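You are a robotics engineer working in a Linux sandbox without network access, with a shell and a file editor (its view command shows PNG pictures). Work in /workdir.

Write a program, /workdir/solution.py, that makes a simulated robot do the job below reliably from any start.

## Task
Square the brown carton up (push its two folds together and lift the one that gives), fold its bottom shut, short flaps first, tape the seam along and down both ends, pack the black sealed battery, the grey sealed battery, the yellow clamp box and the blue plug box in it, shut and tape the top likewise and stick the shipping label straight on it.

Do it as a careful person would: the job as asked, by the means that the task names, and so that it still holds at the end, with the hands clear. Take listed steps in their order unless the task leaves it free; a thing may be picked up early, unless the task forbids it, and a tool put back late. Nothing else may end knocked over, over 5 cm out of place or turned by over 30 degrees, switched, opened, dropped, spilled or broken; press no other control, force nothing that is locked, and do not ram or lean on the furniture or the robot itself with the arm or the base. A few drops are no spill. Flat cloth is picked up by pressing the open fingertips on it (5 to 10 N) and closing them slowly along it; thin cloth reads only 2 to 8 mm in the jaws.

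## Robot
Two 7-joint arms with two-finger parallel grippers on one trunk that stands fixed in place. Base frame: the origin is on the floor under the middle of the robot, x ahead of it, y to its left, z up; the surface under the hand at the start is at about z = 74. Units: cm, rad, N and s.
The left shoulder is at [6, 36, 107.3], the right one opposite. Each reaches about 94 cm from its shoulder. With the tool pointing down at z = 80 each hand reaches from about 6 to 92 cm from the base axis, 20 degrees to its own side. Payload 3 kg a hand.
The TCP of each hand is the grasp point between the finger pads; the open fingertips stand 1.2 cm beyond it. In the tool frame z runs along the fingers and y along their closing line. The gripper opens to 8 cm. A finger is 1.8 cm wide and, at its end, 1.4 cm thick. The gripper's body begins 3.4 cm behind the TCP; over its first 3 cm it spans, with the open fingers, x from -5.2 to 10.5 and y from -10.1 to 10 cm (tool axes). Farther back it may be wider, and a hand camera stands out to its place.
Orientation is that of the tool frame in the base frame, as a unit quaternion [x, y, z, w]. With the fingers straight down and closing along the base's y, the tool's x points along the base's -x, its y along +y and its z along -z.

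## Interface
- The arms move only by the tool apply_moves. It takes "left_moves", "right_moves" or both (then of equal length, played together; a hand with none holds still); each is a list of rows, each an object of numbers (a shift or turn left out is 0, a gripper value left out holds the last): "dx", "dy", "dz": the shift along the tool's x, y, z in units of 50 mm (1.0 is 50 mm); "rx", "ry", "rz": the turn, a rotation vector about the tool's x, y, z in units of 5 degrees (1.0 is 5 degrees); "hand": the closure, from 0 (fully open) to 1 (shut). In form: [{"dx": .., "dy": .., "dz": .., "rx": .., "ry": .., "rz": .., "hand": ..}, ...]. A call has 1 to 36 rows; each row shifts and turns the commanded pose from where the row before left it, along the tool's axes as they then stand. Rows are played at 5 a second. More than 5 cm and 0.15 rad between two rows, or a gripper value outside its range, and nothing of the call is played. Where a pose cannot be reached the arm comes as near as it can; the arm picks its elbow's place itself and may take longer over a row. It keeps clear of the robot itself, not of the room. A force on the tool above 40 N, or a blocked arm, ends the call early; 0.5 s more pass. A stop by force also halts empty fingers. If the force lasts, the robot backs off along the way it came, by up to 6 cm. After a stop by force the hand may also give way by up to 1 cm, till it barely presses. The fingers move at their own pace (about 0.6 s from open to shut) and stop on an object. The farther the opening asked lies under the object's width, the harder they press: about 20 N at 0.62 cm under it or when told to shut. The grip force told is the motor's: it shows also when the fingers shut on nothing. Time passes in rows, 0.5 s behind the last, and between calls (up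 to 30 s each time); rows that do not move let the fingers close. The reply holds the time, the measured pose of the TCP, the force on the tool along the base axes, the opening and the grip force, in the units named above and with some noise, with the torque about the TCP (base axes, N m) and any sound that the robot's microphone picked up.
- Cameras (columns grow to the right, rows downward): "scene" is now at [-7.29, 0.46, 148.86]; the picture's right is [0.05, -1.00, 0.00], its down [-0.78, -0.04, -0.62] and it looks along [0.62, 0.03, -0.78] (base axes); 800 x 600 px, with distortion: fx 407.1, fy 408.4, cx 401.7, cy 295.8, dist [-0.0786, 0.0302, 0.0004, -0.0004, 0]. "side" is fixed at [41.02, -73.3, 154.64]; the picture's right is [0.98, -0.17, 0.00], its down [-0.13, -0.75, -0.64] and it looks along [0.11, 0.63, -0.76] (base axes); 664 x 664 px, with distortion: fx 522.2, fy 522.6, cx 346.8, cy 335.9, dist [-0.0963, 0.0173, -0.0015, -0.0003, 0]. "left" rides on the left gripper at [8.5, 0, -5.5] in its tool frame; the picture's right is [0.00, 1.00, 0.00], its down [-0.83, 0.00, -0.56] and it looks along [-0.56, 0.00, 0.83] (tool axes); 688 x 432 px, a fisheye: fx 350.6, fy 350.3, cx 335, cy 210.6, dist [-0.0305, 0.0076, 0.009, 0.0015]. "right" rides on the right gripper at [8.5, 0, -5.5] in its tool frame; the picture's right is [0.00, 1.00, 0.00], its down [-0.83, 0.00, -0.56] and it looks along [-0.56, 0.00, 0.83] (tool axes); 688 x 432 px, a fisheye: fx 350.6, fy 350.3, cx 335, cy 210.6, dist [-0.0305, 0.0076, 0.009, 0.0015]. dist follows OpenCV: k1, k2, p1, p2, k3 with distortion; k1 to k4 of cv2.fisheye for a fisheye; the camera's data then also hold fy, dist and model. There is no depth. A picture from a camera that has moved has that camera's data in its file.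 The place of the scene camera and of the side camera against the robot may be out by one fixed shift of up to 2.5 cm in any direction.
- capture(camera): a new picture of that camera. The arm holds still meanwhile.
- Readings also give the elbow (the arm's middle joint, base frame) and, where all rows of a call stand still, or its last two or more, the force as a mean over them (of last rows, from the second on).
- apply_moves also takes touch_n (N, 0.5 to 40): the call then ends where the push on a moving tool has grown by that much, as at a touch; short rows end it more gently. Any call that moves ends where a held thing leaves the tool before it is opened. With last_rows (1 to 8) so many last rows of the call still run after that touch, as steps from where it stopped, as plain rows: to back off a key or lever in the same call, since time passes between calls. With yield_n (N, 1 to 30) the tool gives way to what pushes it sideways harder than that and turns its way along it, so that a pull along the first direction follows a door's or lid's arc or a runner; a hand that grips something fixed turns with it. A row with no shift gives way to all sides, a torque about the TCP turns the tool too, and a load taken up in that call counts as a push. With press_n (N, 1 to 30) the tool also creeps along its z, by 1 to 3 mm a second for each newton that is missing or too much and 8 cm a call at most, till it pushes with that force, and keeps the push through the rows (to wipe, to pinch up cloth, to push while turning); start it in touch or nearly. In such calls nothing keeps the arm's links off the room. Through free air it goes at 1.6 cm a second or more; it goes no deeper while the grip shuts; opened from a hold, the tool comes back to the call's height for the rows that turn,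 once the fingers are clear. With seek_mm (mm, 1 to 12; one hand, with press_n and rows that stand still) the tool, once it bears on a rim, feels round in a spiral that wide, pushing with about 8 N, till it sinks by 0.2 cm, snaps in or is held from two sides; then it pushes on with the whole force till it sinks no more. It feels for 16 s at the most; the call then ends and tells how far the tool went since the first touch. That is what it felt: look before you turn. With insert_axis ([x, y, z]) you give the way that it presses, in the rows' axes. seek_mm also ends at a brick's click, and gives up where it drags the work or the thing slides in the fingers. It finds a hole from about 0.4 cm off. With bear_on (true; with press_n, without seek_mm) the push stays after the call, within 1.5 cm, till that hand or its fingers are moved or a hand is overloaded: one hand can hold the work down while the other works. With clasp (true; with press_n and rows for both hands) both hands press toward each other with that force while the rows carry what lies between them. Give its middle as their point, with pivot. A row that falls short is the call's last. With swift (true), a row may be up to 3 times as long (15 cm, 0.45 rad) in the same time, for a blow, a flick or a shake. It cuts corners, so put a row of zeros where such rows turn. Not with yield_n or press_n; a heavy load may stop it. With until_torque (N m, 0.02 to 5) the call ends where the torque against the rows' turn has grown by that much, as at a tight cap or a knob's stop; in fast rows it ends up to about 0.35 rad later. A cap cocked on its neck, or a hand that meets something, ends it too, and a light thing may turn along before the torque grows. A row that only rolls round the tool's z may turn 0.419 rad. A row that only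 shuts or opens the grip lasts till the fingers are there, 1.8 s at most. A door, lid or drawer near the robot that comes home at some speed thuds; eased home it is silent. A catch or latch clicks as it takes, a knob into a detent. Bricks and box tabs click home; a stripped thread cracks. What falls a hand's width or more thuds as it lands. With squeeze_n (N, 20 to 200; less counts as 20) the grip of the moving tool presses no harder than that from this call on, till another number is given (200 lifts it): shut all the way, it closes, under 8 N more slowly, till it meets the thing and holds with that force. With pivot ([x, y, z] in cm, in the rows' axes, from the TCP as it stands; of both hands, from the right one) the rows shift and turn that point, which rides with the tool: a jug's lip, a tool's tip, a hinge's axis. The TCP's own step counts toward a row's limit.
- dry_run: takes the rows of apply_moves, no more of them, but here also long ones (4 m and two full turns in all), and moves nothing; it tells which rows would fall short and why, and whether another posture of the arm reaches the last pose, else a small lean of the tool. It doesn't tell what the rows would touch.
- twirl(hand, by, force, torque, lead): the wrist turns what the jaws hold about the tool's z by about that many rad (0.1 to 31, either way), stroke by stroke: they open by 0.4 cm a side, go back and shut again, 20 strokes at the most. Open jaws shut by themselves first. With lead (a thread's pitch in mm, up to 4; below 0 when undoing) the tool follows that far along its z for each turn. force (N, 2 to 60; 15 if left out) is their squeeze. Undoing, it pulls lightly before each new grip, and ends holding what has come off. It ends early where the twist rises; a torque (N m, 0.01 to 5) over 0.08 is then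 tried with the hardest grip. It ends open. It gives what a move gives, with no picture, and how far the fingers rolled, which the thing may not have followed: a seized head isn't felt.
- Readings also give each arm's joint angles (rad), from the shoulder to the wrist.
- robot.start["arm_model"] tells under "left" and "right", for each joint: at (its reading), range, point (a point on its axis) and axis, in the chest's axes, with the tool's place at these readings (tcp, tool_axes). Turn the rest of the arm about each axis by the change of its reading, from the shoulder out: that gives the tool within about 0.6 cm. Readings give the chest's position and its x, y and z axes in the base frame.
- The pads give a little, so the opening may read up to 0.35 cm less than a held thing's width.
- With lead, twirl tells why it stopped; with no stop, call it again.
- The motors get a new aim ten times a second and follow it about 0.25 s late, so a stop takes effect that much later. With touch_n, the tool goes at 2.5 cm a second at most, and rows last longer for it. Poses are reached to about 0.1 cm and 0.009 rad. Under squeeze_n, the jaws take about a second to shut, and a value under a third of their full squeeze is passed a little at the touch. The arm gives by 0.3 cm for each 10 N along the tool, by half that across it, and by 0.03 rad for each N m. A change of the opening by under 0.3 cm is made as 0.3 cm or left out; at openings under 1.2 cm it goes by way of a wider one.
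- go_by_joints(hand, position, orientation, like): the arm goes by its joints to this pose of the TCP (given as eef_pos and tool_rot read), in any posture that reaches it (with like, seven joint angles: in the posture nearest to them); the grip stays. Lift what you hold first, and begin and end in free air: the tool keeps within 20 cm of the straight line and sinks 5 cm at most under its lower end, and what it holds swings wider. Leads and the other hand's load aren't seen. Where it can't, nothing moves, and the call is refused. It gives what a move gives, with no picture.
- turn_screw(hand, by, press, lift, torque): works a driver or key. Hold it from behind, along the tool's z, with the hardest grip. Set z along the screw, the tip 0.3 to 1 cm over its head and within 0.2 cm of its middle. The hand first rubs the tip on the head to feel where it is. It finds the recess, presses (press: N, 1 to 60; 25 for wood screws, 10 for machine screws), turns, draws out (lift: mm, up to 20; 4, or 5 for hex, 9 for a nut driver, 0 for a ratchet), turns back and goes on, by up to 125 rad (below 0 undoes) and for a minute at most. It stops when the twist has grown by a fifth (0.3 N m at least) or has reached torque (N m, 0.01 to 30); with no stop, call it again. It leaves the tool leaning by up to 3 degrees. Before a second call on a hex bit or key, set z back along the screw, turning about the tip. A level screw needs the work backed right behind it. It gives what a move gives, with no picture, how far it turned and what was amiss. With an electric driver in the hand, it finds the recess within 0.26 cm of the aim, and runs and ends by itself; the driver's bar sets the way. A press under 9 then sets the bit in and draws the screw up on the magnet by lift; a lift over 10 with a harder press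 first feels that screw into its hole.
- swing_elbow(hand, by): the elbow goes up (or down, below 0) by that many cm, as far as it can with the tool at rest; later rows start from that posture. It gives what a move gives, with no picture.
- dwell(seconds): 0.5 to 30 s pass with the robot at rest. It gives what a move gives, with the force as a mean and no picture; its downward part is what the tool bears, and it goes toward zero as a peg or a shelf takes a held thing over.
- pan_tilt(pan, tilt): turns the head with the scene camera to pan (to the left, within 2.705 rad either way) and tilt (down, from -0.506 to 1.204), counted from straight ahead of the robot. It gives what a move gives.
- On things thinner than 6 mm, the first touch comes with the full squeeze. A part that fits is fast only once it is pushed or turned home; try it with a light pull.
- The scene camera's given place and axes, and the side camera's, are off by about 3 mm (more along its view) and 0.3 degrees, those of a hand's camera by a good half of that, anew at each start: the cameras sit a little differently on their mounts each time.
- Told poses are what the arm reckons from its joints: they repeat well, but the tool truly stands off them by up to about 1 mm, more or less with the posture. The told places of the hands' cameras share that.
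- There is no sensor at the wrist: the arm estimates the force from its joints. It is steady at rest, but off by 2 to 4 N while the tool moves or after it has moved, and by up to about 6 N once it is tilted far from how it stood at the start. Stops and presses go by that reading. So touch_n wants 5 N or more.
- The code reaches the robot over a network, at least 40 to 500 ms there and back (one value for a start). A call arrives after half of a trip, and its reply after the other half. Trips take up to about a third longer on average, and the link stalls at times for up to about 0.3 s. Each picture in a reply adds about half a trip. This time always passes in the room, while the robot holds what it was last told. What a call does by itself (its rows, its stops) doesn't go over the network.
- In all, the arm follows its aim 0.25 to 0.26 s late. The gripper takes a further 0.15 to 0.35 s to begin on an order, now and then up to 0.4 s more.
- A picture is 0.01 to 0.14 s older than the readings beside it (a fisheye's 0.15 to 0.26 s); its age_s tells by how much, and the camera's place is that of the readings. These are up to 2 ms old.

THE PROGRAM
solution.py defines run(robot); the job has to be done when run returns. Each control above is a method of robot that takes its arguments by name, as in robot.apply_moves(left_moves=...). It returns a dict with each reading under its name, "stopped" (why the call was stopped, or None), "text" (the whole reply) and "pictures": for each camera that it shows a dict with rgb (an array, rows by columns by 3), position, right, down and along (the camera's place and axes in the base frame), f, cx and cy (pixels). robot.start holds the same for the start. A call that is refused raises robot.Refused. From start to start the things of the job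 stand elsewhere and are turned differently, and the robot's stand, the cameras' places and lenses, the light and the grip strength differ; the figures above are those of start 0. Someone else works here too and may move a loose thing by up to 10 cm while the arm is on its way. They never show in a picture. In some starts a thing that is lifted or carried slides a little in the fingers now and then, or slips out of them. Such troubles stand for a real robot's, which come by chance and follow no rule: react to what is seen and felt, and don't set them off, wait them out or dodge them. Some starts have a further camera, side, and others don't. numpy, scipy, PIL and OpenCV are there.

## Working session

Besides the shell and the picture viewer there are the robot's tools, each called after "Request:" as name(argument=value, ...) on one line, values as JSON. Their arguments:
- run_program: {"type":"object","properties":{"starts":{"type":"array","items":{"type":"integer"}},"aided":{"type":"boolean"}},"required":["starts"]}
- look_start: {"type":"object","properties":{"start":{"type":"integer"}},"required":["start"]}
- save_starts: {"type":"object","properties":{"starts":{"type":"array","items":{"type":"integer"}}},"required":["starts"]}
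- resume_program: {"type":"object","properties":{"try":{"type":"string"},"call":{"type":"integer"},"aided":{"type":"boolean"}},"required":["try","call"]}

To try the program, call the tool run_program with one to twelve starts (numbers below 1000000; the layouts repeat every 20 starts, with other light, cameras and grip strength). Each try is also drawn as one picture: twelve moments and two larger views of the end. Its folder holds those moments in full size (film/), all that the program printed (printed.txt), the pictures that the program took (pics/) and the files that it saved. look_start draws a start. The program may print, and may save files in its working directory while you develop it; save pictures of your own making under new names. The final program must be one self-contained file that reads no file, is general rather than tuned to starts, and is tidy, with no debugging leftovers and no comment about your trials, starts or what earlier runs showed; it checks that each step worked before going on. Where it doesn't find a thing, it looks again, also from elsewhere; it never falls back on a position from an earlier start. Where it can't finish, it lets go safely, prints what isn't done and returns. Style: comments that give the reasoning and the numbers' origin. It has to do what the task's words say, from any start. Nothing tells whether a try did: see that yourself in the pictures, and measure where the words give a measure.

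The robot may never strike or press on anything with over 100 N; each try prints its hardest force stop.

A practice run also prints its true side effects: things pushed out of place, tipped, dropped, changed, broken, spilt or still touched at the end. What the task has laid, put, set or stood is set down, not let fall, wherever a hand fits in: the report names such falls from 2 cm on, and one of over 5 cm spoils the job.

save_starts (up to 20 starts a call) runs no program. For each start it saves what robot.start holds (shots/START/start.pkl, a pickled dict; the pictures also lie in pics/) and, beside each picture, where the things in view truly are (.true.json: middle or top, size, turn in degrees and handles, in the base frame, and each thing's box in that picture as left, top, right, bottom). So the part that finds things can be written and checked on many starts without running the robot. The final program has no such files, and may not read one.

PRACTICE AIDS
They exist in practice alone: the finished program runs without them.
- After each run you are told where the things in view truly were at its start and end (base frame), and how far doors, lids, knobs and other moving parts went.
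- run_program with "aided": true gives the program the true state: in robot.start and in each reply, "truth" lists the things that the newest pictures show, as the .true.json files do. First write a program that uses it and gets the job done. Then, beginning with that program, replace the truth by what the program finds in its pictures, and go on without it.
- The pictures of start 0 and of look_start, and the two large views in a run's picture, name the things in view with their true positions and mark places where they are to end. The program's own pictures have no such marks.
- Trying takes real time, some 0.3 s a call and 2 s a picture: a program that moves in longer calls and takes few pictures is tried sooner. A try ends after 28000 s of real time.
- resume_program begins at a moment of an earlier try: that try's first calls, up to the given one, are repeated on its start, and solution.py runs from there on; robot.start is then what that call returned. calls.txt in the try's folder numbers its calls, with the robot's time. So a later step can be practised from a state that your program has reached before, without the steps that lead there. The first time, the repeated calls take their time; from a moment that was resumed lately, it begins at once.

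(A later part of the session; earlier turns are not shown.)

```bash
cd /workdir && sed -n 800,1040p p3_job.py; cat dbg.py; cat ls_; cat lq
```

```text
        corner = self.roller_at()[0] - ROLLER_RADIUS
        # The tape's end takes hold under 5 N, at 0.1 cm of give a newton; then it is heard to unroll.
        for give, most in ((0.42, 2.2), (0.6, 2.7), (0.8, 3.2)):
            arms.go(right=self.roller(touching[0], top - 6, 8), step=0.5)
            far = self.feel(touching, -X, 8, give, most)[0][0]
            arms.go(right=self.roller(far, top - 0.5, 8), step=0.6)
            if 'rip' in arms.heard:
                break
            arms.go(right=[self.roller(wall + 1.6, top - depth, 8) for depth in (0.5, 6)], step=1)
        else:
            raise Trouble('the tape does not take hold')
        arms.go(right=[self.roller(corner + 0.6, top + 0.9, 8), self.roller(corner + 0.2, top + 1.6, 8),
                       self.roller(corner - 0.6, top + 1.8, 8)], step=0.6)
        high = self.touch(V(corner - 0.6, 0, top + 1.8), -Z, 0.2)[2]
        arms.go(right=self.roller(3.5, high, 8), step=0.7)
        # A third of the seam is taped and holds; the left hand makes way.
        arms.settle('left')
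        arms.go(left=[shifted(arms.aim['left'], 3 * Z), shifted(arms.aim['left'], 5 * Z + 6 * Y), beside_seam(4)], step=2)
        arms.settle('left')
        arms.go(left=beside_seam(0.3), step=1)
        arms.bear('left', 14)
        # The blade trails the roller and bites once the gun stands within 55 degrees of the near wall.
        near = corner - 2 * LONG - BOARD
        arms.go(right=[self.roller(-5, high, 22), self.roller(near, high + 0.05, 55), self.roller(near - 1.0, high - 0.1, 60),
                       self.roller(near - 1.8, high - 1.0, 65), self.roller(near - 1.9, top - 1.5, 65)], step=0.7, turn=3)
        x = self.feel(V(near - 1.9, 0, top - 1.5), X, 65, 0.35, 1.7)[0][0]
        reckoned = self.roller_at()
        sagged = 2 * top - 1.5 - reckoned[2]                # the aim that puts the roller level with the top
        # A weak grip has been prised by up to 8 degrees now, which would leave the blade above the wall.
        self.askew = self.handle_angle() - straight
        x += self.roller_at()[0] - reckoned[0]
        # At a lean of 43 degrees the blade meets the wall. Tilting on about the blade lifts the roller
        # off, which draws the tape taut over the teeth.
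        for depth, (off, lean) in itertools.product((5.9, 6.3), ((0, 62), (0, 43), (0.3, 40), (0.9, 37), (1.6, 34), (2.4, 33))):
            arms.go(right=self.roller(x - off, sagged - depth, lean), step=0.7, turn=3)
            if 'snap' in arms.heard and lean < 50:
                break
        arms.go(right=[self.roller(x - 3, top - 5.5, 38), self.roller(x - 4.5, top - 3, 35), self.roller(-18, top + 3, 35, -4)], step=1)
        arms.settle('left')
        arms.go(left=[shifted(arms.aim['left'], by) for by in (5 * Z, 8 * Z + 12 * Y, 8 * Z + 16 * Y)],
                right=[self.roller(-16, top + 5, 35, -8), self.roller(-9, top + 7, 25, -17), self.roller(10, 18, 8, -24)], step=3.5)

    def taped(self):
        """Looks at the seam and at 4.5 cm of each end wall below it."""
        top, shares = self.crease + 1.5 * BOARD, []
        self.see_box(SHUT)
        self.arms.travel(top + 12, may_stop=True,
                         **{hand: self.box(V(16 * end, 3 * end, top + 10), frame(-Z, end * X)) for hand, end in SIDE.items()})
        for hand, end in SIDE.items():
            view = self.view(hand)
            seam = [(end * x, 0, top) for x in range(12)]
            wall = [(end * (LONG + BOARD / 2), 0, top - z) for z in np.arange(1, 4.6, 0.5)]
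            shares += [view.share('tape', self.box.point([V(*line) + y * Y for y in (-0.9, 0.9)])) for line in (seam, wall)]
        return not any(share < 0.7 for share in shares)

    def tape(self):
        self.park()
        self.take_gun()
        self.run_tape()
        self.return_gun()
        self.park()
        if not self.taped():
            raise Trouble('the tape does not lie along the whole seam and down both ends')

    # -------------------------------------------------------------------------- packing

    def put_in(self, item, end, lean, opening):
        arms, (long, wide, high) = self.arms, item.size

        def inside(x, height, lean=0, y=PACK_Y):
            return self.box(V(x, y, height), rot(Y, -lean) @ frame(-Z, Y))

        # As far toward the end as the hand's body (10.3 to each side, 3.4 up) stays 0.4 cm off the wall.
        x = end * (11.6 - 10.3 * cos(lean) + 3.4 * sin(lean))
        down = FLOOR + (high - GRIP_DEPTH) * cos(lean) + wide / 2 * sin(lean)
        above, low = FLOOR + high + TERMINALS + 2, 4.1
        # The item passes the right wall's edge with 1 cm to spare; only then does the camera need room at the left flap.
        entry, passed = long / 2 - 7.5, self.crease + high - GRIP_DEPTH - 0.6
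        if not self.carry(item, inside(0, 27, y=entry)):
            return
        if not arms.go(left=[inside(0, passed, y=entry), inside(0, passed - 1, y=-3.2), inside(0, 11, y=-3.2),
                             inside(end * 0.8, above + 1.5)], step=2, may_stop=True):
            arms.go(left=[inside(x, down + 2, end * lean), inside(x, down - 0.05, end * lean)], step=0.4, turn=3, touch_n=12)
        if arms.pose('left')[0][2] > TABLE + down + 1.6 and self.still_holds(item):
            raise Trouble('the %s does not go into the carton' % item.name)
        del self.put_back['left']
        if not self.holds(item):
            return
        # Opening slowly lets a leaning item settle onto its base.
        arms.go(left=[(*arms.aim['left'], gap) for gap in np.linspace(wide, min(OPEN, wide + (3 if lean else 1)), 4)])
        arms.go(left=[inside(x, above + 0.6, end * lean), inside(-end * 0.9, above)], step=1, turn=5)
        if opening is not None:
            arms.jaws(0, 'left')
            if lean > 10:
                arms.go(left=inside(-end * 0.9, low), step=0.5, touch_n=12)
            else:       # it stands too near the middle for upright fingers to get behind it
                arms.go(left=[inside(-end * 3.1, above - 0.4, -end * 20), inside(-end * 3.1, low + 1.1, -end * 20),
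                              inside(-end, low + 0.7)], step=0.5, turn=4, touch_n=15)
            blocked = arms.go(left=inside(end * 1.3, low, -4 if lean > 10 else 0), step=0.5, turn=4, touch_n=20)
            if opening and not blocked:
                arms.go(left=[(*arms.aim['left'], gap) for gap in np.linspace(0.8, opening, 10)])
                arms.jaws(4, 'left')
        arms.go(left=[inside(0, above), inside(0, 11, y=-3.3), inside(0, 27, y=-3.3)], step=3)

    def covered(self):
        """The area (cm2) in the carton where no card shows from above, at the height of the goods' tops."""
        self.arms.travel(27, OPEN, left=self.box(V(0, 1, 27), frame(-Z, Y)))
        grid = [(x, y, 4.5) for x in np.arange(-11.5, 11.6, 0.5) for y in np.arange(-8, 8.1, 0.5)]
        return (1 - self.view('left').share('brown', self.box.point(grid))) * len(grid) / 4

    def pack_item(self, before, name, end, lean, opening):
        """Takes the area that was covered before, and returns the one that is covered with the item in."""
        for _ in range(5):
            local, item = self.pick(name), self.items[name]
            if abs(local[1][2, 0]) > 0.1:                   # taken at a slant, it would not go in upright
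                self.set_aside(name, local, self.kept_free())
                continue
            self.put_in(item, end, lean, opening)
            covered = self.covered()
            if covered - before > 0.4 * item.size[0] * min(item.size[1:]):
                del self.items[name]
                return covered
            self.find_item(name)
        raise Trouble('the %s could not be packed' % name)

    def pack(self):
        """The right hand holds its flap out of the way, and the carton with it, while the left one packs."""
        self.spread_flap(52)
        self.see_box((0, -52, 0, 0))
        self.flaps = SPREAD
        covered = self.covered()
        for name, *how in PACKING:
            if name in self.items:
                covered = self.pack_item(covered, name, *how)
        self.release_flap(52)

    # -------------------------------------------------------------------------- labelling

    @staticmethod
    def on_label_end(place, deg, gap, lean, lift=0.0):
        """The inner finger's pad at the label's near end, while that end is bent up by `deg`.

        The end stands 3.8 cm out over the feeder's lip. The place is that of the label's middle.
        """
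        axes = frame(slant(X, lean), -Y)
        across = X * cos(lean) + Z * sin(lean)
        return (*place(V(-1.9 - 3.8 * cos(deg), 0, 3.8 * sin(deg) + lift) + gap / 2 * across + 0.4 * axes[:, 2], axes), gap)

    def take_label(self):
        arms = self.arms
        for _ in range(4):
            arms.travel(24, OPEN, right=look_pose(self.label.point((-9, -3, 30)), self.label.point((0, 0, LABEL_HIGH)), -X - Y))
            view, before = self.view('right'), self.label
            place, fit = see_label([view], [(before.x, before.y, before.yaw)])
            self.label = place if fit > 0.55 else self.find('label', lambda view: search_label(view, on_table(self.edges)), view)
            if fit > 0.55 and place.apart(before) < 3:
                break
        else:
            raise Trouble('the label was not seen clearly')

        def end(deg, gap, lean=27):
            return self.on_label_end(self.label, deg, gap, lean, LABEL_HIGH)

        # One finger lifts the free end while the other hovers over the label; then they close on it.
        # The hand leans less at first, or its body would brush the tape gun.
        forward, level = self.label.axes[:, 0], end(0, 5.7, 20)
        arms.travel(16, 5.7, right=shifted(level, 4 * Z - 3 * forward))
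        arms.go(right=[shifted(level, -3 * forward), shifted(level, 0.1 * forward)], step=1)
        arms.go(right=[shifted(end(*point), 0.1 * forward) for point in ((15, 5.7, 23), (30, 5.7, 27))], step=0.5)
        arms.go(right=[end(*point) for point in ((33, 4.6), (40, 3.2), (50, 2.2), (58, 1.2), (63, 0.3), (63, 0), (63, 0))])
        arms.jaws(0, 'right', squeeze_n=40)
        held = arms.aim['right']
        arms.go(right=[shifted(held, ahead * forward + up * Z) for ahead, up in ((1, 2), (2, 5), (2, 9), (0, 14))], step=1.2)
        bed = cloud(((-1, -3, LABEL_HIGH), (5, 3, LABEL_HIGH)))
        if self.view('right').share('white', self.label.point(bed)) > 0.6:
            raise Trouble('the label is still on its feeder')

    def stick_label(self):
        arms, top = self.arms, self.crease + 1.5 * BOARD
        self.park()
        self.attempt(self.take_label, self.see_box)
        place = Place(*self.box.point(LABEL_AT)[:2], self.box.yaw)

        def hanging(x, high, lean):
            return place(V(x, 0, top + high), frame(slant(X, lean), -Y))

        # The far end touches first, and the rest is rolled down from it.
        arms.go(right=hanging(1, 13, 40), step=3)
        arms.go(right=[hanging(0, 8, 40), hanging(-2.5, 5.5, 35), hanging(-3.5, 3.3, 27)], step=1)
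        arms.go(right=[self.on_label_end(place, *point, top) for point in
                       ((63, 1.5, 24), (63, 3, 19), (60, 4.5, 14), (56, 6, 9), (52, 7.5, 4), (48, 7.5, 0), (42, 7.5, -4))])
        arms.go(right=self.on_label_end(place, 33, 7.5, -4, top), step=0.2)
        # The outer finger presses the label down at its far end, in its middle and at its near end.
        pressing = arms.aim['right']
        for back in (0, 3.8, 7.5):
            spot = shifted(pressing, -back * place.axes[:, 0])
            if back:
                arms.go(right=[shifted(arms.aim['right'], 0.7 * Z), shifted(spot, 0.5 * Z)], step=0.5)
            arms.go(right=shifted(spot, -1.0 * Z), step=0.15, touch_n=10)
        arms.go(right=hanging(0, 14, 0), step=3)
        views = self.watch(self.box.point(top * Z))
        (_, _, yaw), fit = refine(views, 'white', standing(LABEL + top * Z), (place.x, place.y, place.yaw), (2, 2, 15),
                                  (2, 1.2, 0.8, 0.5, 0.35))
        LOG('# label', yaw - place.yaw, fit)
        if fit < 0.5 or abs(yaw - place.yaw) > 6:
            raise Trouble('the label is not seen to lie flat and straight on the carton')

    # -------------------------------------------------------------------------- the whole

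    def steps(self):
        def step(work, look_again):
            return lambda: self.attempt(work, look_again)

        tape = step(self.tape, self.see_box)
        return [('finding the things', self.survey),
                ('squaring the carton up', step(self.square, self.see_lying)),
                ('standing it up', self.stand_up),
                ('folding the bottom', self.fold_bottom),
                ('taping the bottom', tape),
                ('turning the carton over', self.turn_upright),
                ('packing it', step(self.pack, self.see_box)),
                ('folding the top', self.fold),
                ('taping the top', tape),
                ('sticking the label on', self.stick_label)]


def run(robot):
    job = Job(robot)
    steps = job.steps()
    for done, (_, step) in enumerate(steps):
        try:
            step()
        except (Trouble, robot.Refused) as why:
            job.let_go()
            print('Stopped: %s. Not done: %s.' % (why, ', '.join(name for name, _ in steps[done:])))
            return
    job.park()


# ===== practice-only logging =====
import sys as _sys, json as _json, time as _time, traceback as _tb
_log = open('log.txt', 'w')
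def LOG(*a): print(*a, file=_log, flush=True)
_T = {}; _W = ['']
JOINTS = True
_J0 = solid.__code__.co_firstlineno - 6
def _carton():
    o = []
    for n, v in _T.items():
        if n == 'brown carton inside': o.append('B%s/%d' % (v['top'], v['yaw']))
        elif n == 'brown carton' and abs(v['tilt'] - 90) > 1: o.append('C%s/%d/t%d' % (v['centre'], v['yaw'], v['tilt']))
        elif n.endswith('flap') and 1.5 <= abs(v['now']) and abs(v['now'] - 90) > 1.5: o.append('%s=%d' % (''.join(w[:1] if w != 'back' else 'k' for w in n.split()[2:4]), round(v['now'])))
        elif n == 'red tape gun' and any(w in _W[0] for w in ('gun', 'run_tape', 'experi', 'feel')): o.append('G%s/%d/t%d' % (v['centre'], v['yaw'], v['tilt']) if _job[0].arms.gap('right') > 3 else 'Gh%s/%d/t%d' % (np.round((v['centre'] - _job[0].arms.pose('right')[0]) @ _job[0].arms.pose('right')[1] + V(2.8, -1.83, 0), 1).tolist(), v['yaw'], v['tilt']))
        elif n in GOODS and 'put_in' in _W[0] and v['centre'][1] < 20: o.append('%s%s/%d/t%d' % (n[:3], v['centre'], v['yaw'], v['tilt']))
        elif n.endswith('left wall'): o.append('w=%d' % v['now'])
    return ' '.join(sorted(o)).replace(', ', ',')
def _where():
    f = _sys._getframe(2)
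    while f.f_code.co_name in ('go', 'one', 'travel', 'jaws', 'bear', 'wait', 'take', 'view', 'unwind', '<listcomp>', '<dictcomp>'): f = f.f_back
    return '%s:%d' % (f.f_code.co_name[:10], f.f_lineno - _J0)
_take = Arms.take
_prev = ''
_moved = [HANDS]
_go = Arms.go
def go(self, left=None, right=None, **k):
    _moved[0] = [h for h, w in zip(HANDS, (left, right)) if w is not None]
    try: return _go(self, left, right, **k)
    finally: _moved[0] = HANDS
Arms.go = go
def _logged(self, reply):
    _take(self, reply)
    if reply.get('truth') is not None:
        _T.clear(); _T.update({t['name']: t for t in reply['truth']})
    if reply.get('pictures'):
        LOG('%6.1f %s PIC %s' % (self.now['time_s'], _where(), list(reply['pictures'])))
        with open('pics.jsonl', 'a') as f: f.write(_json.dumps(dict(t=reply.get('time_s'), at=_where(), cam=list(reply['pictures']), truth=reply.get('truth'), gap={h: self.gap(h) for h in HANDS}, state=_dump(_job[0]))) + '\n')
        return reply
    global _prev
    _W[0] = _where(); c = _carton(); c, _prev = ('' if c == _prev else c), c
    L = self.now; r = lambda v: '[' + ','.join('%.0f' % x for x in v) + ']'; q = lambda v: '[' + ','.join('%.1f' % x for x in v) + ']'
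    short = [k[:12] + str(reply[k]) for k in reply if 'out of reach' in k]
    LOG('%6.1f' % L['time_s'], _where(), *['%s%s F%s g%.1f%s' % (h[0].upper(), q(L[h + '_eef_pos']), r(L[h + '_force']), L[h + '_finger_gap'], '/%dN' % L[h + '_finger_force'] if L[h + '_finger_force'] > 5 and L[h + '_finger_gap'] > 1 else '') for h in HANDS if h in _moved[0]], c,
        *(['J' + ''.join(q(L[h + '_joint angles']) for h in HANDS if h in _moved[0])] if JOINTS and {_sys._getframe(k).f_code.co_name for k in (1, 2, 3)} & {'travel', 'unwind'} or short else []), reply.get('heard') or '', ('!! ' + reply['stopped'][11:130].replace('the force on the tool changed by as much as was asked', 'TOUCH').split('; the comm')[0]) if reply.get('stopped') else '', *short)
    return reply
Arms.take = _logged
def _dump(o):
    if isinstance(o, Job): return {k: _dump(v) for k, v in vars(o).items() if k not in ('robot', 'arms', 'put_back')}
    if isinstance(o, Place): return ['#P', float(o.x), float(o.y), float(o.yaw)]
    if isinstance(o, Item): return ['#I', o.name, _dump(o.place), list(o.size)]
    if isinstance(o, np.ndarray): return ['#A', o.tolist()]
    if isinstance(o, dict): return {k: _dump(v) for k, v in o.items()}
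    if isinstance(o, (list, tuple)): return [_dump(v) for v in o]
    return o.item() if isinstance(o, np.generic) else o
def _load(o):
    if isinstance(o, dict): return {k: _load(v) for k, v in o.items()}
    if isinstance(o, list) and o and o[0] == '#P': return Place(*o[1:])
    if isinstance(o, list) and o and o[0] == '#I': return Item(o[1], _load(o[2]), tuple(o[3]))
    if isinstance(o, list) and o and o[0] == '#A': return np.array(o[1])
    if isinstance(o, list): return [_load(v) for v in o]
    return o
def _tr(n):
    t = _T.get(n); return t and '%s %s t%s' % (t.get('centre') or t.get('top'), t['yaw'], t.get('tilt'))
def _wrap(owner, name, show):
    f = getattr(owner, name) if owner else globals()[name]
    def g(*a, **k):
        r = f(*a, **k); LOG('       >', name, show(r, *a)); return r
    setattr(owner, name, g) if owner else globals().__setitem__(name, g)
_wrap(Job, 'see_flat', lambda r, j: (j.flat, _tr('brown carton')))
_wrap(Job, 'covered', lambda r, j: round(r))
_wrap(Job, 'handle_angle', lambda r, j: round(r, 1))
_wrap(Job, 'taped', lambda r, j: r)
_lg = Job.let_go
def _let_go(j):
    e = _sys.exc_info()[1]; LOG('TROUBLE', repr(e)[:120], [f.name + ':' + str(f.lineno - _J0) for f in _tb.extract_tb(e.__traceback__)][-4:]); _lg(j)
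Job.let_go = _let_go
_wrap(Job, 'see_tube', lambda r, j: (j.flat, round(j.opened), _tr('brown carton'), _carton()))
_wrap(Job, 'see_box', lambda r, j, *a: (j.box, np.round(j.flaps), _carton()))
_wrap(Job, 'still_there', lambda r, j, n: (r, n, j.items[n].place, j.items[n].size, _tr(n)))
_wrap(Job, 'find_item', lambda r, j, n, *a: (n, j.items[n].place, j.items[n].size, _tr(n)))
_wrap(Job, 'choose_station', lambda r, j: (j.station, j.start))
_wrap(Job, 'take_gun', lambda r, j: (j.gun, _tr('red tape gun')))
_wrap(Job, 'take_label', lambda r, j: (j.label, _tr('shipping label')))
_wrap(Job, 'feel', lambda r, j, *a: (np.round(r[0], 2), r[1], np.round(j.roller_at(), 2)))
_wrap(Job, 'put_in', lambda r, j, i, *a: (i.name, _tr(i.name)))
_wrap(Arms, 'reaches', lambda r, a, h, w: (r, np.round(w[-1][0]), np.round(w[-1][1][:, 2], 1)))
_refine = refine
def refine(*a, **k):
    r = _refine(*a, **k)
    if _sys._getframe(1).f_code.co_name in ('see_box', 'see_tube', 'survey'): LOG('       > refine', np.round(r[0], 1), 'fit %.2f' % r[1])
    return r
_job = [None]
_steps = Job.steps
def _all_steps(self):
    _job[0] = self
    if RESUME: vars(self).update(_load(RESUME['state']))
    def logged(k, name, step):
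        def go():
            LOG('=== STEP', k, name)
            with open('steps.jsonl', 'a') as f: f.write(_json.dumps(dict(step=k, t=self.arms.now['time_s'], state=_dump(self))) + '\n')
            try: step()
            except BaseException as e:
                LOG('FAILED', repr(e), ''.join(_tb.format_tb(e.__traceback__)[-3:]) if not isinstance(e, Trouble) else [f.name + ':' + str(f.lineno) for f in _tb.extract_tb(e.__traceback__)]); raise
        return name, go
    return [logged(k, *s) for k, s in enumerate(_steps(self))][RESUME['step'] if RESUME else 0:LAST + 1]
Job.steps = _all_steps
#!/bin/bash
# ls_ runprefix : one-line events per run
for d in /workdir/runs/$1*; do echo "## $(basename $d) $(grep -c . $d/printed.txt)"; grep -E 'TROUBLE|FAILED|!!|# label|taped False|thud|crack|still_there \((np.)?False|run_tape.*snap|find_item' $d/log.txt | grep -vE "TOUCH|snap, rip|rip, snap, rip" | awk 'NR>4 || !/find_item/' | sed -E 's/ [fkrl][bt]=-?[0-9]+//g; s/B\[[^ ]* //; s/ J\[[^ ]*//; s/(bla|blu|gre|yel)\[[^ ]* //g; s/ w=[0-9]+//; s/np\.//; s/ +/ /g; s/\(the readings.*//; s/(run_tape:[0-9]+) R[^ ]* (F[^ ]* g[^ ]*).* snap/\1 \2 snap/' | cut -c1-${2:-170}; done
#!/bin/bash
W=260 /workdir/lg $1 | sed -E 's/ [fkrl][bt]=-?[0-9]+//g; s/L\[4[12]\.[0-9],4[12][^R]*//; s/B\[[^ ]* //; s/ J\[[^ ]*//; s/ +$//' | cut -c1-${2:-130}
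```

```bash
cd /workdir && ./mk && ls runs | tail -5
```

```text
072_start3
072_start4
072_start6
073_start3
074_start3
```

Request:
run_program(starts=[0,7,8,9,10,11], aided=true)

```text
start 0: the program ran to its end; ended at 801 s after 366 calls; force stops 0; side effects: none; picture: runs/075_start0/film.png
truly, at the start (base frame, cm): brown carton middle [43.2, -5.8, 74.2], turned -82.0 degrees; black sealed battery middle [40.6, 14.4, 76.9], turned 77.0 degrees; brown carton inside top [38.8, -6.5, 82.8], turned -82.0 degrees; grey sealed battery middle [58.9, 22.3, 76.9], turned -57.0 degrees; yellow clamp box middle [48.5, 32.6, 76.0], turned 30.0 degrees; blue plug box middle [66.3, 3.9, 76.2], turned 57.0 degrees; shipping label middle [72.8, -38.3, 81.5], turned -95.0 degrees; brown carton right top flap middle [55.1, -24.8, 74.5], turned to -0.0 degrees (shut 90.0, open 0.0); brown carton back top flap middle [55.0, -21.3, 75.2], turned to 0.0 degrees (shut 90.0, open 0.0); label feeder middle [75.4, -38.5, 77.7], turned -95.0 degrees; brown carton right wall middle [46.2, -26.2, 74.5], turned to 2.0 degrees (shut 90.0, open 0.0); red tape gun middle [50.1, -49.4, 76.9], turned 31.0 degrees; brown carton back wall middle [45.7, -22.7, 75.2], turned to 178.0 degrees (shut 90.0, open 0.0); brown carton right bottom flap middle [37.3, -27.4, 74.5], turned to -0.0 degrees (shut 90.0, open 0.0); brown carton back bottom flap middle [36.4, -24.0, 75.2], turned to 0.0 degrees (shut 90.0, open 0.0); carton leaflet middle [93.8, -23.7, 87.3], turned -91.0 degrees
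truly, at the end (base frame, cm): brown carton middle [52.1, 14.6, 87.6], turned -180.0 degrees; black sealed battery middle [50.9, 41.9, 76.9], turned 180.0 degrees; brown carton inside top [52.1, 5.9, 92.1], turned -180.0 degrees; grey sealed battery middle [62.2, 40.9, 76.9], turned 0.0 degrees; yellow clamp box middle [71.0, 31.8, 76.0], turned -90.0 degrees; blue plug box middle [72.1, 42.9, 76.2], turned 180.0 degrees; shipping label middle [72.8, -38.3, 81.5], turned -95.0 degrees; red tape gun middle [51.9, -48.9, 76.9], turned 30.0 degrees; brown carton front bottom flap middle [52.1, 10.3, 92.7], turned to 90.3 degrees (shut 90.0, open 0.0); brown carton right bottom flap middle [44.0, 5.8, 92.3], turned to 90.0 degrees (shut 90.0, open 0.0); brown carton right wall middle [39.7, 5.8, 87.6], turned to 88.4 degrees (shut 90.0, open 0.0); brown carton front top flap middle [52.1, 14.7, 78.3], turned to -0.9 degrees (shut 90.0, open 0.0); brown carton left bottom flap middle [59.8, 6.1, 92.3], turned to 90.0 degrees (shut 90.0, open 0.0); brown carton back bottom flap middle [51.7, 1.6, 92.7], turned to 90.0 degrees (shut 90.0, open 0.0)
truly, parts that move: brown carton right top flap turns from 90 (shut) to 0 (open) degrees: -0 at the start, -0 to -0 on the way, 0 at the end; brown carton back top flap turns from 90 (shut) to 0 (open) degrees: 0 at the start, -0.4 to 3.1 on the way, 1.2 at the end; brown carton right wall turns from 90 (shut) to 0 (open) degrees: 2 at the start, 2 to 134.8 on the way, 88.4 at the end; brown carton back wall turns from 90 (shut) to 0 (open) degrees: 178 at the start, 45.2 to 178 on the way, 91.6 at the end; brown carton right bottom flap turns from 90 (shut) to 0 (open) degrees: -0 at the start, -0 to 115.3 on the way, 90 at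 the end; brown carton back bottom flap turns from 90 (shut) to 0 (open) degrees: 0 at the start, -63.7 to 90.3 on the way, 90 at the end; brown carton left wall turns from 90 (shut) to 0 (open) degrees: 2 at the start, 2 to 134.8 on the way, 88.4 at the end; brown carton left bottom flap turns from 90 (shut) to 0 (open) degrees: 0 at the start, 0 to 115.3 on the way, 90 at the end
Stopped: the tape does not lie along the whole seam and down both ends. Not done: taping the bottom, turning the carton over, packing it, folding the top, taping the top, sticking the label on.

start 7: the program ran to its end; ended at 1020 s after 427 calls; force stops 0; side effects: none; picture: runs/075_start7/film.png
truly, at the start (base frame, cm): brown carton middle [36.7, 10.8, 74.2], turned -91.0 degrees; black sealed battery middle [37.2, 28.5, 76.9], turned 174.0 degrees; brown carton inside top [32.2, 10.8, 82.8], turned -91.0 degrees; grey sealed battery middle [62.3, 24.0, 76.9], turned 141.0 degrees; yellow clamp box middle [60.2, -8.7, 76.0], turned 127.0 degrees; blue plug box middle [49.2, 41.7, 76.2], turned -10.0 degrees; shipping label middle [61.0, -37.5, 81.5], turned -94.0 degrees; brown carton back top flap middle [45.8, -6.3, 75.2], turned to 0.0 degrees (shut 90.0, open 0.0); brown carton right top flap middle [45.4, -9.9, 74.5], turned to -0.0 degrees (shut 90.0, open 0.0); brown carton back wall middle [36.5, -6.2, 75.2], turned to 178.0 degrees (shut 90.0, open 0.0); brown carton right wall middle [36.4, -9.7, 74.5], turned to 2.0 degrees (shut 90.0, open 0.0); brown carton front top flap middle [46.1, 10.6, 74.2], turned to 0.0 degrees (shut 90.0, open 0.0); brown carton left top flap middle [45.7, 14.2, 74.9], turned to 0.0 degrees (shut 90.0, open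 0.0); brown carton back bottom flap middle [27.1, -6.1, 75.2], turned to 0.0 degrees (shut 90.0, open 0.0); brown carton right bottom flap middle [27.4, -9.6, 74.5], turned to -0.0 degrees (shut 90.0, open 0.0); brown carton left wall middle [36.8, 14.3, 74.9], turned to 2.0 degrees (shut 90.0, open 0.0)
truly, at the end (base frame, cm): brown carton middle [50.6, 15.8, 79.2], turned 0.0 degrees; black sealed battery middle [45.6, 4.3, 77.6], turned 91.0 degrees; brown carton inside top [50.6, 7.1, 74.8], turned 0.0 degrees; grey sealed battery middle [51.8, 4.2, 77.2], turned 89.0 degrees; yellow clamp box middle [59.8, 3.9, 76.7], turned 88.0 degrees; blue plug box middle [41.1, 4.4, 77.0], turned -89.0 degrees; shipping label middle [51.1, 3.1, 84.5], turned -90.0 degrees; red tape gun middle [40.4, -45.5, 76.9], turned 32.0 degrees; label feeder middle [63.6, -37.7, 77.7], turned -94.0 degrees; brown carton front top flap middle [50.6, 11.5, 84.3], turned to 90.2 degrees (shut 90.0, open 0.0); brown carton left top flap middle [42.9, 7.2, 83.9], turned to 89.9 degrees (shut 90.0, open 0.0)
truly, parts that move: brown carton back top flap turns from 90 (shut) to 0 (open) degrees: 0 at the start, -63.4 to 90.3 on the way, 90 at the end; brown carton right top flap turns from 90 (shut) to 0 (open) degrees: -0 at the start, -0 to 113.6 on the way, 89.9 at the end; brown carton back wall turns from 90 (shut) to 0 (open) degrees: 178 at the start, 45.9 to 178 on the way, 91.7 at the end; brown carton right wall turns from 90 (shut) to 0 (open) degrees: 2 at the start, 2 to 134.1 on the way, 88.3 at the end; brown carton front top flap turns from 90 (shut) to 0 (open) degrees: 0 at the start, -1.8 to 90.3 on the way, 90.2 at the end; brown carton left top flap turns from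 90 (shut) to 0 (open) degrees: 0 at the start, 0 to 113.6 on the way, 89.9 at the end; brown carton back bottom flap turns from 90 (shut) to 0 (open) degrees: 0 at the start, -63.4 to 90.3 on the way, 90 at the end; brown carton right bottom flap turns from 90 (shut) to 0 (open) degrees: -0 at the start, -0 to 117.1 on the way, 89.7 at the end

start 8: the program ran to its end; ended at 925 s after 422 calls; force stops 0; side effects: none; picture: runs/075_start8/film.png
truly, at the start (base frame, cm): black sealed battery middle [48.1, 28.0, 76.9], turned 173.0 degrees; brown carton inside top [65.8, 16.6, 82.8], turned -162.0 degrees; grey sealed battery middle [83.5, 40.0, 76.9], turned 170.0 degrees; yellow clamp box middle [64.0, 36.5, 76.0], turned -4.0 degrees; blue plug box middle [46.2, 44.4, 76.2], turned 9.0 degrees; shipping label middle [77.0, -22.1, 81.5], turned -92.0 degrees; brown carton right top flap middle [50.5, -2.5, 74.5], turned to -0.0 degrees (shut 90.0, open 0.0); brown carton back top flap middle [53.9, -1.8, 75.2], turned to 0.0 degrees (shut 90.0, open 0.0); brown carton right wall middle [47.7, 6.0, 74.5], turned to 2.0 degrees (shut 90.0, open 0.0); brown carton back wall middle [51.0, 7.1, 75.2], turned to 178.0 degrees (shut 90.0, open 0.0); brown carton back bottom flap middle [48.1, 16.0, 75.2], turned to 0.0 degrees (shut 90.0, open 0.0); brown carton right bottom flap middle [44.9, 14.6, 74.5], turned to -0.0 degrees (shut 90.0, open 0.0); brown carton front bottom flap middle [64.2, 21.3, 74.2], turned to 0.0 degrees (shut 90.0, open 0.0); brown carton left bottom flap middle [67.7, 22.0, 74.9], turned to 0.0 degrees (shut 90.0, open 0.0)
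truly, at the end (base frame, cm): brown carton middle [51.5, 15.5, 79.2], turned 1.0 degrees; black sealed battery middle [46.6, 4.3, 77.6], turned 92.0 degrees; brown carton inside top [51.5, 6.9, 74.8], turned 1.0 degrees; grey sealed battery middle [53.2, 4.2, 77.2], turned 91.0 degrees; yellow clamp box middle [61.0, 3.9, 76.7], turned -89.0 degrees; blue plug box middle [42.2, 3.7, 77.0], turned -87.0 degrees; shipping label middle [51.3, 3.1, 84.5], turned -90.0 degrees; red tape gun middle [58.2, -41.3, 76.9], turned 11.0 degrees; brown carton front top flap middle [51.5, 11.2, 84.3], turned to 90.2 degrees (shut 90.0, open 0.0); brown carton left top flap middle [43.9, 6.9, 83.9], turned to 89.9 degrees (shut 90.0, open 0.0)
truly, parts that move: brown carton right top flap turns from 90 (shut) to 0 (open) degrees: -0 at the start, -0.1 to 114.2 on the way, 89.9 at the end; brown carton back top flap turns from 90 (shut) to 0 (open) degrees: 0 at the start, -63.2 to 90.3 on the way, 90.1 at the end; brown carton right wall turns from 90 (shut) to 0 (open) degrees: 2 at the start, 2 to 134.8 on the way, 88.1 at the end; brown carton back wall turns from 90 (shut) to 0 (open) degrees: 178 at the start, 45.2 to 178 on the way, 91.9 at the end; brown carton back bottom flap turns from 90 (shut) to 0 (open) degrees: 0 at the start, -63.5 to 90.3 on the way, 90 at the end; brown carton right bottom flap turns from 90 (shut) to 0 (open) degrees: -0 at the start, -0 to 116.2 on the way, 89.7 at the end; brown carton front bottom flap turns from 90 (shut) to 0 (open) degrees: 0 at the start, 0 to 90.3 on the way, 90 at the end; brown carton left bottom flap turns from 90 (shut) to 0 (open) degrees: 0 at the start, 0 to 114.3 on the way, 89.7 at the end

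start 9: the program ran to its end; ended at 1053 s after 453 calls; force stops 0; side effects: none; picture: runs/075_start9/film.png
truly, at the start (base frame, cm): brown carton middle [44.5, 19.1, 74.2], turned -46.0 degrees; black sealed battery middle [51.8, 37.5, 76.9], turned 144.0 degrees; brown carton inside top [41.3, 16.0, 82.8], turned -46.0 degrees; grey sealed battery middle [60.7, 40.3, 76.9], turned -100.0 degrees; yellow clamp box middle [55.1, 53.7, 76.0], turned 160.0 degrees; blue plug box middle [36.1, 44.1, 76.2], turned -127.0 degrees; shipping label middle [62.4, -23.1, 81.5], turned -90.0 degrees; brown carton back bottom flap middle [49.6, 0.3, 75.2], turned to 0.0 degrees (shut 90.0, open 0.0); brown carton back wall middle [56.3, 6.8, 75.2], turned to 178.0 degrees (shut 90.0, open 0.0); brown carton front bottom flap middle [37.8, 12.6, 74.2], turned to 0.0 degrees (shut 90.0, open 0.0); brown carton back top flap middle [63.1, 13.3, 75.2], turned to 0.0 degrees (shut 90.0, open 0.0); brown carton left bottom flap middle [35.6, 15.4, 74.9], turned to 0.0 degrees (shut 90.0, open 0.0); brown carton left wall middle [42.1, 21.6, 74.9], turned to 2.0 degrees (shut 90.0, open 0.0); brown carton front top flap middle [51.3, 25.6, 74.2], turned to 0.0 degrees (shut 90.0, open 0.0); brown carton left top flap middle [48.6, 27.8, 74.9], turned to 0.0 degrees (shut 90.0, open 0.0); label feeder middle [64.9, -23.1, 77.7], turned -90.0 degrees
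truly, at the end (base frame, cm): brown carton middle [51.5, 16.8, 79.2], turned 0.0 degrees; black sealed battery middle [46.8, 5.1, 77.6], turned 91.0 degrees; brown carton inside top [51.6, 8.1, 74.8], turned 0.0 degrees; grey sealed battery middle [53.5, 5.2, 77.2], turned -90.0 degrees; yellow clamp box middle [61.3, 4.4, 76.7], turned 90.0 degrees; blue plug box middle [42.4, 5.0, 77.0], turned -89.0 degrees; shipping label middle [62.4, -23.1, 81.5], turned -90.0 degrees; brown carton front top flap middle [51.5, 12.5, 84.3], turned to 90.3 degrees (shut 90.0, open 0.0); brown carton left top flap middle [43.9, 8.2, 83.9], turned to 90.0 degrees (shut 90.0, open 0.0); red tape gun middle [41.5, -13.7, 76.9], turned -49.0 degrees; label feeder middle [64.9, -23.1, 77.7], turned -90.0 degrees
truly, parts that move: brown carton back bottom flap turns from 90 (shut) to 0 (open) degrees: 0 at the start, -63.1 to 90.3 on the way, 90 at the end; brown carton back wall turns from 90 (shut) to 0 (open) degrees: 178 at the start, 45.3 to 178 on the way, 91.7 at the end; brown carton front bottom flap turns from 90 (shut) to 0 (open) degrees: 0 at the start, -0.3 to 90.3 on the way, 90 at the end; brown carton back top flap turns from 90 (shut) to 0 (open) degrees: 0 at the start, -63.3 to 90.3 on the way, 90.3 at the end; brown carton left bottom flap turns from 90 (shut) to 0 (open) degrees: 0 at the start, 0 to 115.1 on the way, 89.7 at the end; brown carton left wall turns from 90 (shut) to 0 (open) degrees: 2 at the start, 2 to 134.7 on the way, 88.3 at the end; brown carton front top flap turns from 90 (shut) to 0 (open) degrees: 0 at the start, -2.9 to 90.3 on the way, 90.3 at the end; brown carton left top flap turns from 90 (shut) to 0 (open) degrees: 0 at the start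, 0 to 112.8 on the way, 90 at the end
Stopped: a pose is out of reach. Not done: taping the top, sticking the label on.

start 10: the program ran to its end; ended at 674 s after 334 calls; force stops 0; side effects: none; picture: runs/075_start10/film.png
truly, at the start (base frame, cm): brown carton middle [54.7, -9.1, 74.2], turned -102.0 degrees; black sealed battery middle [80.1, -1.5, 76.9], turned -48.0 degrees; brown carton inside top [50.3, -8.2, 82.8], turned -102.0 degrees; grey sealed battery middle [52.9, 14.6, 76.9], turned 143.0 degrees; yellow clamp box middle [45.4, 30.9, 76.0], turned 62.0 degrees; blue plug box middle [58.5, 35.5, 76.2], turned 30.0 degrees; shipping label middle [77.0, -44.8, 81.5], turned -89.0 degrees; brown carton back top flap middle [60.4, -27.7, 75.2], turned to 0.0 degrees (shut 90.0, open 0.0); brown carton back wall middle [51.3, -25.8, 75.2], turned to 178.0 degrees (shut 90.0, open 0.0); brown carton right top flap middle [59.4, -31.0, 74.5], turned to -0.0 degrees (shut 90.0, open 0.0); brown carton front top flap middle [63.9, -11.0, 74.2], turned to 0.0 degrees (shut 90.0, open 0.0); brown carton right wall middle [50.5, -29.2, 74.5], turned to 2.0 degrees (shut 90.0, open 0.0); brown carton left top flap middle [64.2, -7.5, 74.9], turned to 0.0 degrees (shut 90.0, open 0.0); brown carton left wall middle [55.4, -5.7, 74.9], turned to 2.0 degrees (shut 90.0, open 0.0); brown carton back bottom flap middle [42.1, -23.9, 75.2], turned to 0.0 degrees (shut 90.0, open 0.0); brown carton right bottom flap middle [41.7, -27.4, 74.5], turned to -0.0 degrees (shut 90.0, open 0.0)
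truly, at the end (base frame, cm): brown carton middle [52.1, 14.9, 87.6], turned -179.0 degrees; black sealed battery middle [72.2, 43.0, 76.9], turned 0.0 degrees; brown carton inside top [52.2, 6.2, 92.1], turned -179.0 degrees; grey sealed battery middle [52.3, 41.0, 76.9], turned 180.0 degrees; yellow clamp box middle [62.1, 42.1, 76.0], turned 180.0 degrees; blue plug box middle [71.0, 31.9, 76.2], turned -90.0 degrees; shipping label middle [77.0, -44.8, 81.5], turned -89.0 degrees; red tape gun middle [51.2, -38.0, 76.9], turned -13.0 degrees; brown carton front bottom flap middle [52.2, 10.6, 92.7], turned to 90.3 degrees (shut 90.0, open 0.0); brown carton right bottom flap middle [44.2, 6.0, 92.3], turned to 90.0 degrees (shut 90.0, open 0.0); brown carton right wall middle [39.9, 6.0, 87.6], turned to 88.7 degrees (shut 90.0, open 0.0); brown carton front top flap middle [52.1, 15.0, 78.3], turned to -1.0 degrees (shut 90.0, open 0.0); brown carton left bottom flap middle [59.9, 6.4, 92.3], turned to 90.0 degrees (shut 90.0, open 0.0); brown carton back bottom flap middle [51.9, 1.8, 92.7], turned to 90.2 degrees (shut 90.0, open 0.0)
truly, parts that move: brown carton back top flap turns from 90 (shut) to 0 (open) degrees: 0 at the start, 0 to 3.2 on the way, 2.8 at the end; brown carton back wall turns from 90 (shut) to 0 (open) degrees: 178 at the start, 45.4 to 178 on the way, 91.3 at the end; brown carton right top flap turns from 90 (shut) to 0 (open) degrees: -0 at the start, -0 to -0 on the way, -0 at the end; brown carton front top flap turns from 90 (shut) to 0 (open) degrees: 0 at the start, -4 to 2.7 on the way, -1 at the end; brown carton right wall turns from 90 (shut) to 0 (open) degrees: 2 at the start, 2 to 134.6 on the way, 88.7 at the end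; brown carton left top flap turns from 90 (shut) to 0 (open) degrees: 0 at the start, 0 to 0 on the way, -0 at the end; brown carton left wall turns from 90 (shut) to 0 (open) degrees: 2 at the start, 2 to 134.6 on the way, 88.7 at the end; brown carton back bottom flap turns from 90 (shut) to 0 (open) degrees: 0 at the start, -63.8 to 90.3 on the way, 90.2 at the end
Stopped: stopped in row 21 (right hand): the held thing left the tool; the commanded pose is now the measured one. Not done: taping the bottom, turning the carton over, packing it, folding the top, taping the top, sticking the label on.

start 11: the program ran to its end; ended at 1079 s after 429 calls; force stops 0; side effects: none; picture: runs/075_start11/film.png
truly, at the start (base frame, cm): brown carton middle [43.7, 6.8, 74.2], turned -93.0 degrees; black sealed battery middle [67.1, 30.3, 76.9], turned 137.0 degrees; brown carton inside top [39.2, 7.0, 82.8], turned -93.0 degrees; grey sealed battery middle [50.6, 23.6, 76.9], turned -164.0 degrees; yellow clamp box middle [66.5, 14.9, 76.0], turned -17.0 degrees; blue plug box middle [42.3, 37.5, 76.2], turned 81.0 degrees; shipping label middle [62.0, -25.7, 81.5], turned -76.0 degrees; brown carton back top flap middle [52.3, -10.6, 75.2], turned to 0.0 degrees (shut 90.0, open 0.0); brown carton back wall middle [42.9, -10.2, 75.2], turned to 178.0 degrees (shut 90.0, open 0.0); brown carton right top flap middle [51.8, -14.1, 74.5], turned to -0.0 degrees (shut 90.0, open 0.0); brown carton right wall middle [42.8, -13.7, 74.5], turned to 2.0 degrees (shut 90.0, open 0.0); brown carton back bottom flap middle [33.6, -9.8, 75.2], turned to 0.0 degrees (shut 90.0, open 0.0); brown carton front top flap middle [53.1, 6.4, 74.2],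 turned to 0.0 degrees (shut 90.0, open 0.0); brown carton left top flap middle [52.8, 9.9, 74.9], turned to 0.0 degrees (shut 90.0, open 0.0); brown carton right bottom flap middle [33.8, -13.3, 74.5], turned to -0.0 degrees (shut 90.0, open 0.0); brown carton left wall middle [43.9, 10.3, 74.9], turned to 2.0 degrees (shut 90.0, open 0.0)
truly, at the end (base frame, cm): brown carton middle [51.6, 15.8, 79.2], turned 1.0 degrees; black sealed battery middle [46.7, 4.6, 77.6], turned 91.0 degrees; brown carton inside top [51.7, 7.1, 74.8], turned 1.0 degrees; grey sealed battery middle [53.1, 4.4, 77.2], turned 89.0 degrees; yellow clamp box middle [60.8, 4.3, 76.7], turned -90.0 degrees; blue plug box middle [42.3, 4.4, 77.0], turned 91.0 degrees; shipping label middle [51.8, 2.9, 84.5], turned -89.0 degrees; red tape gun middle [39.4, -35.7, 76.9], turned 34.0 degrees; brown carton front top flap middle [51.6, 11.5, 84.3], turned to 90.2 degrees (shut 90.0, open 0.0); label feeder middle [64.5, -25.1, 77.7], turned -76.0 degrees; brown carton left top flap middle [44.0, 7.1, 83.9], turned to 89.9 degrees (shut 90.0, open 0.0)
truly, parts that move: brown carton back top flap turns from 90 (shut) to 0 (open) degrees: 0 at the start, -63.1 to 90.3 on the way, 90.1 at the end; brown carton back wall turns from 90 (shut) to 0 (open) degrees: 178 at the start, 45.3 to 178 on the way, 91.4 at the end; brown carton right top flap turns from 90 (shut) to 0 (open) degrees: -0 at the start, -0 to 113.2 on the way, 89.9 at the end; brown carton right wall turns from 90 (shut) to 0 (open) degrees: 2 at the start, 2 to 134.7 on the way, 88.6 at the end; brown carton back bottom flap turns from 90 (shut) to 0 (open) degrees: 0 at the start, -63.7 to 90.3 on the way, 90 at the end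; brown carton front top flap turns from 90 (shut) to 0 (open) degrees: 0 at the start, -2.7 to 90.3 on the way, 90.2 at the end; brown carton left top flap turns from 90 (shut) to 0 (open) degrees: 0 at the start, 0 to 113.4 on the way, 89.9 at the end; brown carton right bottom flap turns from 90 (shut) to 0 (open) degrees: -0 at the start, -0 to 115.9 on the way, 89.7 at the end
```

```bash
cd /workdir && ./ls_ 075 220; python3 tl.py 075
```

```text
## 075_start0 1
 > still_there (False, 'yellow clamp box', (42.5, 32.9, 32.8 deg), (8.5, 5.0, 4.0), '[42.7, 32.9, 76.0] 33.0 t0')
 444.7 run_tape:834 F[-2,1,0] g2.4/20N snap 
 > taped False
TROUBLE Trouble('the tape does not lie along the whole seam and down both ends') ['attempt:100', 'tape:862']
 588.8 run_tape:834 F[-3,2,-1] g2.4/20N snap 
 > taped False
TROUBLE Trouble('the tape does not lie along the whole seam and down both ends') ['attempt:100', 'tape:862']
 720.8 run_tape:823 F[-0,1,4] g2.3/19N snap 
 > taped False
FAILED Trouble('the tape does not lie along the whole seam and down both ends') ['go:1908', '<lambda>:1780', 'attempt:873', 'tape:1631']
TROUBLE Trouble('the tape does not lie along the whole seam and down both ends') ['go:1139', '<lambda>:1011', 'attempt:104', 'tape:862']
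## 075_start10 1
 > still_there (False, 'blue plug box', (61.9, 42.6, 31.7 deg), (8.0, 4.5, 4.5), '[62.0, 42.8, 76.2] 31.0 t0')
 72.7 pick:296 L[52.7,14.8,86.0] F[2,1,0] g0.0 !! row 4 (left hand): the held thing left the tool
 448.6 run_tape:839 L[49.9,28.7,101.9] F[4,-1,-0] g8.0 R[62.7,-16.8,109.2] F[-1,-1,-4] g2.2/20N Gh[-0.6,-0.1,0.0]/-1/t90 snap 
 > taped False
TROUBLE Trouble('the tape does not lie along the whole seam and down both ends') ['attempt:100', 'tape:862']
 594.5 run_tape:839 L[50.0,28.6,101.8] F[5,-1,2] g8.0 R[62.8,-16.9,109.2] F[-0,-2,-4] g2.2/21N Gh[-0.5,-0.2,-0.0]/0/t90 snap 
 > taped False
TROUBLE Trouble('the tape does not lie along the whole seam and down both ends') ['attempt:100', 'tape:862']
 663.3 run_tape:795 R[54.0,-46.8,85.0] F[1,-2,-2] g0.0 Gh[0.1,-0.8,11.9]/-13/t0 !! row 21 (right hand): the held thing left the tool
FAILED Trouble('stopped in row 21 (right hand): the held thing left the tool; the commanded pose is now the measured one') ['go:1908', '<lambda>:1780', 'attempt:873', 'tape:1627', 'run_tape:1564', 'go:1835', 'go:237']
TROUBLE Trouble('stopped in row 21 (right hand): the held thing left the tool; the commanded pose is now the measured one') ['tape:858', 'run_tape:795', 'go:1066', 'go:-532']
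## 075_start11 0
 > find_item ('blue plug box', (37.8, 45.9, 79.8 deg), (8.0, 4.5, 4.5), '[38.0, 46.0, 76.2] 80.0 t0')
 > still_there (False, 'blue plug box', (37.8, 45.9, 79.8 deg), (8.0, 4.5, 4.5), '[38.0, 46.0, 76.2] 80.0 t0')
TROUBLE Trouble('a pose is out of reach') ['drag:442', 'travel:-518', 'go:1066', 'go:-534']
 491.9 run_tape:834 F[-3,-4,-4] g2.2/34N snap 
 974.3 run_tape:834 F[-5,-4,-3] g2.2/34N snap 
# label 0.3545841003721082 0.7169811320754716
## 075_start7 0
 438.4 run_tape:834 F[-1,-2,-1] g2.4/22N snap 
 925.5 run_tape:837 F[4,-2,-2] g2.3/22N snap 
# label 0.05475723647079077 0.7047619047619048
## 075_start8 0
 > still_there (False, 'yellow clamp box', (56.5, 38.4, -6.3 deg), (8.5, 5.0, 4.0), '[56.5, 38.5, 76.0] -6.0 t0')
 416.2 run_tape:834 F[-1,-1,-5] g2.2/42N snap 
 840.2 run_tape:834 F[-2,-2,-6] g2.2/41N snap 
# label -1.1426984587168951 1.0
## 075_start9 1
 424.6 run_tape:834 F[-2,-1,-2] g2.4/20N snap 
 816.6 run_tape:795 R[40.7,-25.4,89.0] F[-1,-1,0] g0.0 !! row 29 (right hand): the held thing left the tool
TROUBLE Trouble('stopped in row 29 (right hand): the held thing left the tool; the commanded pose is now the measured one') ['tape:858', 'run_tape:795', 'go:1066', 'go:-532']
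TROUBLE Trouble('a pose is out of reach') ['tape:858', 'run_tape:823', 'go:1066', 'go:-534']
FAILED Trouble('a pose is out of reach') ['go:1908', '<lambda>:1780', 'attempt:873', 'tape:1627', 'run_tape:1592', 'go:1835', 'go:235']
TROUBLE Trouble('a pose is out of reach') ['tape:858', 'run_tape:823', 'go:1066', 'go:-534']
075_start0 far 4.5 y-0.2 | near 4.3 y-0.2 | far 4.5 y-0.2 | near 6.2 y-0.1 | far 4.5 y-0.2 | near 6.3 y-0.1
075_start10 far 1.2 y-0.0 | near 6.2 y-0.4 | far 2.4 y-0.0 | near 6.3 y-0.4
075_start11 far 5.8 y+0.2 | near 6.1 y-0.3 | far 8.8 y+0.4 | near 7.3 y-0.1
075_start7 far 6.3 y-0.1 | near 5.8 y-0.4 | far 8.8 y+0.1 | near 9.9 y-0.2
075_start8 far 4.5 y+0.1 | near 6.8 y-0.4 | far 8.9 y+0.1 | near 10.5 y-0.3
075_start9 far 5.9 y-0.2 | near 4.7 y+0.4
```

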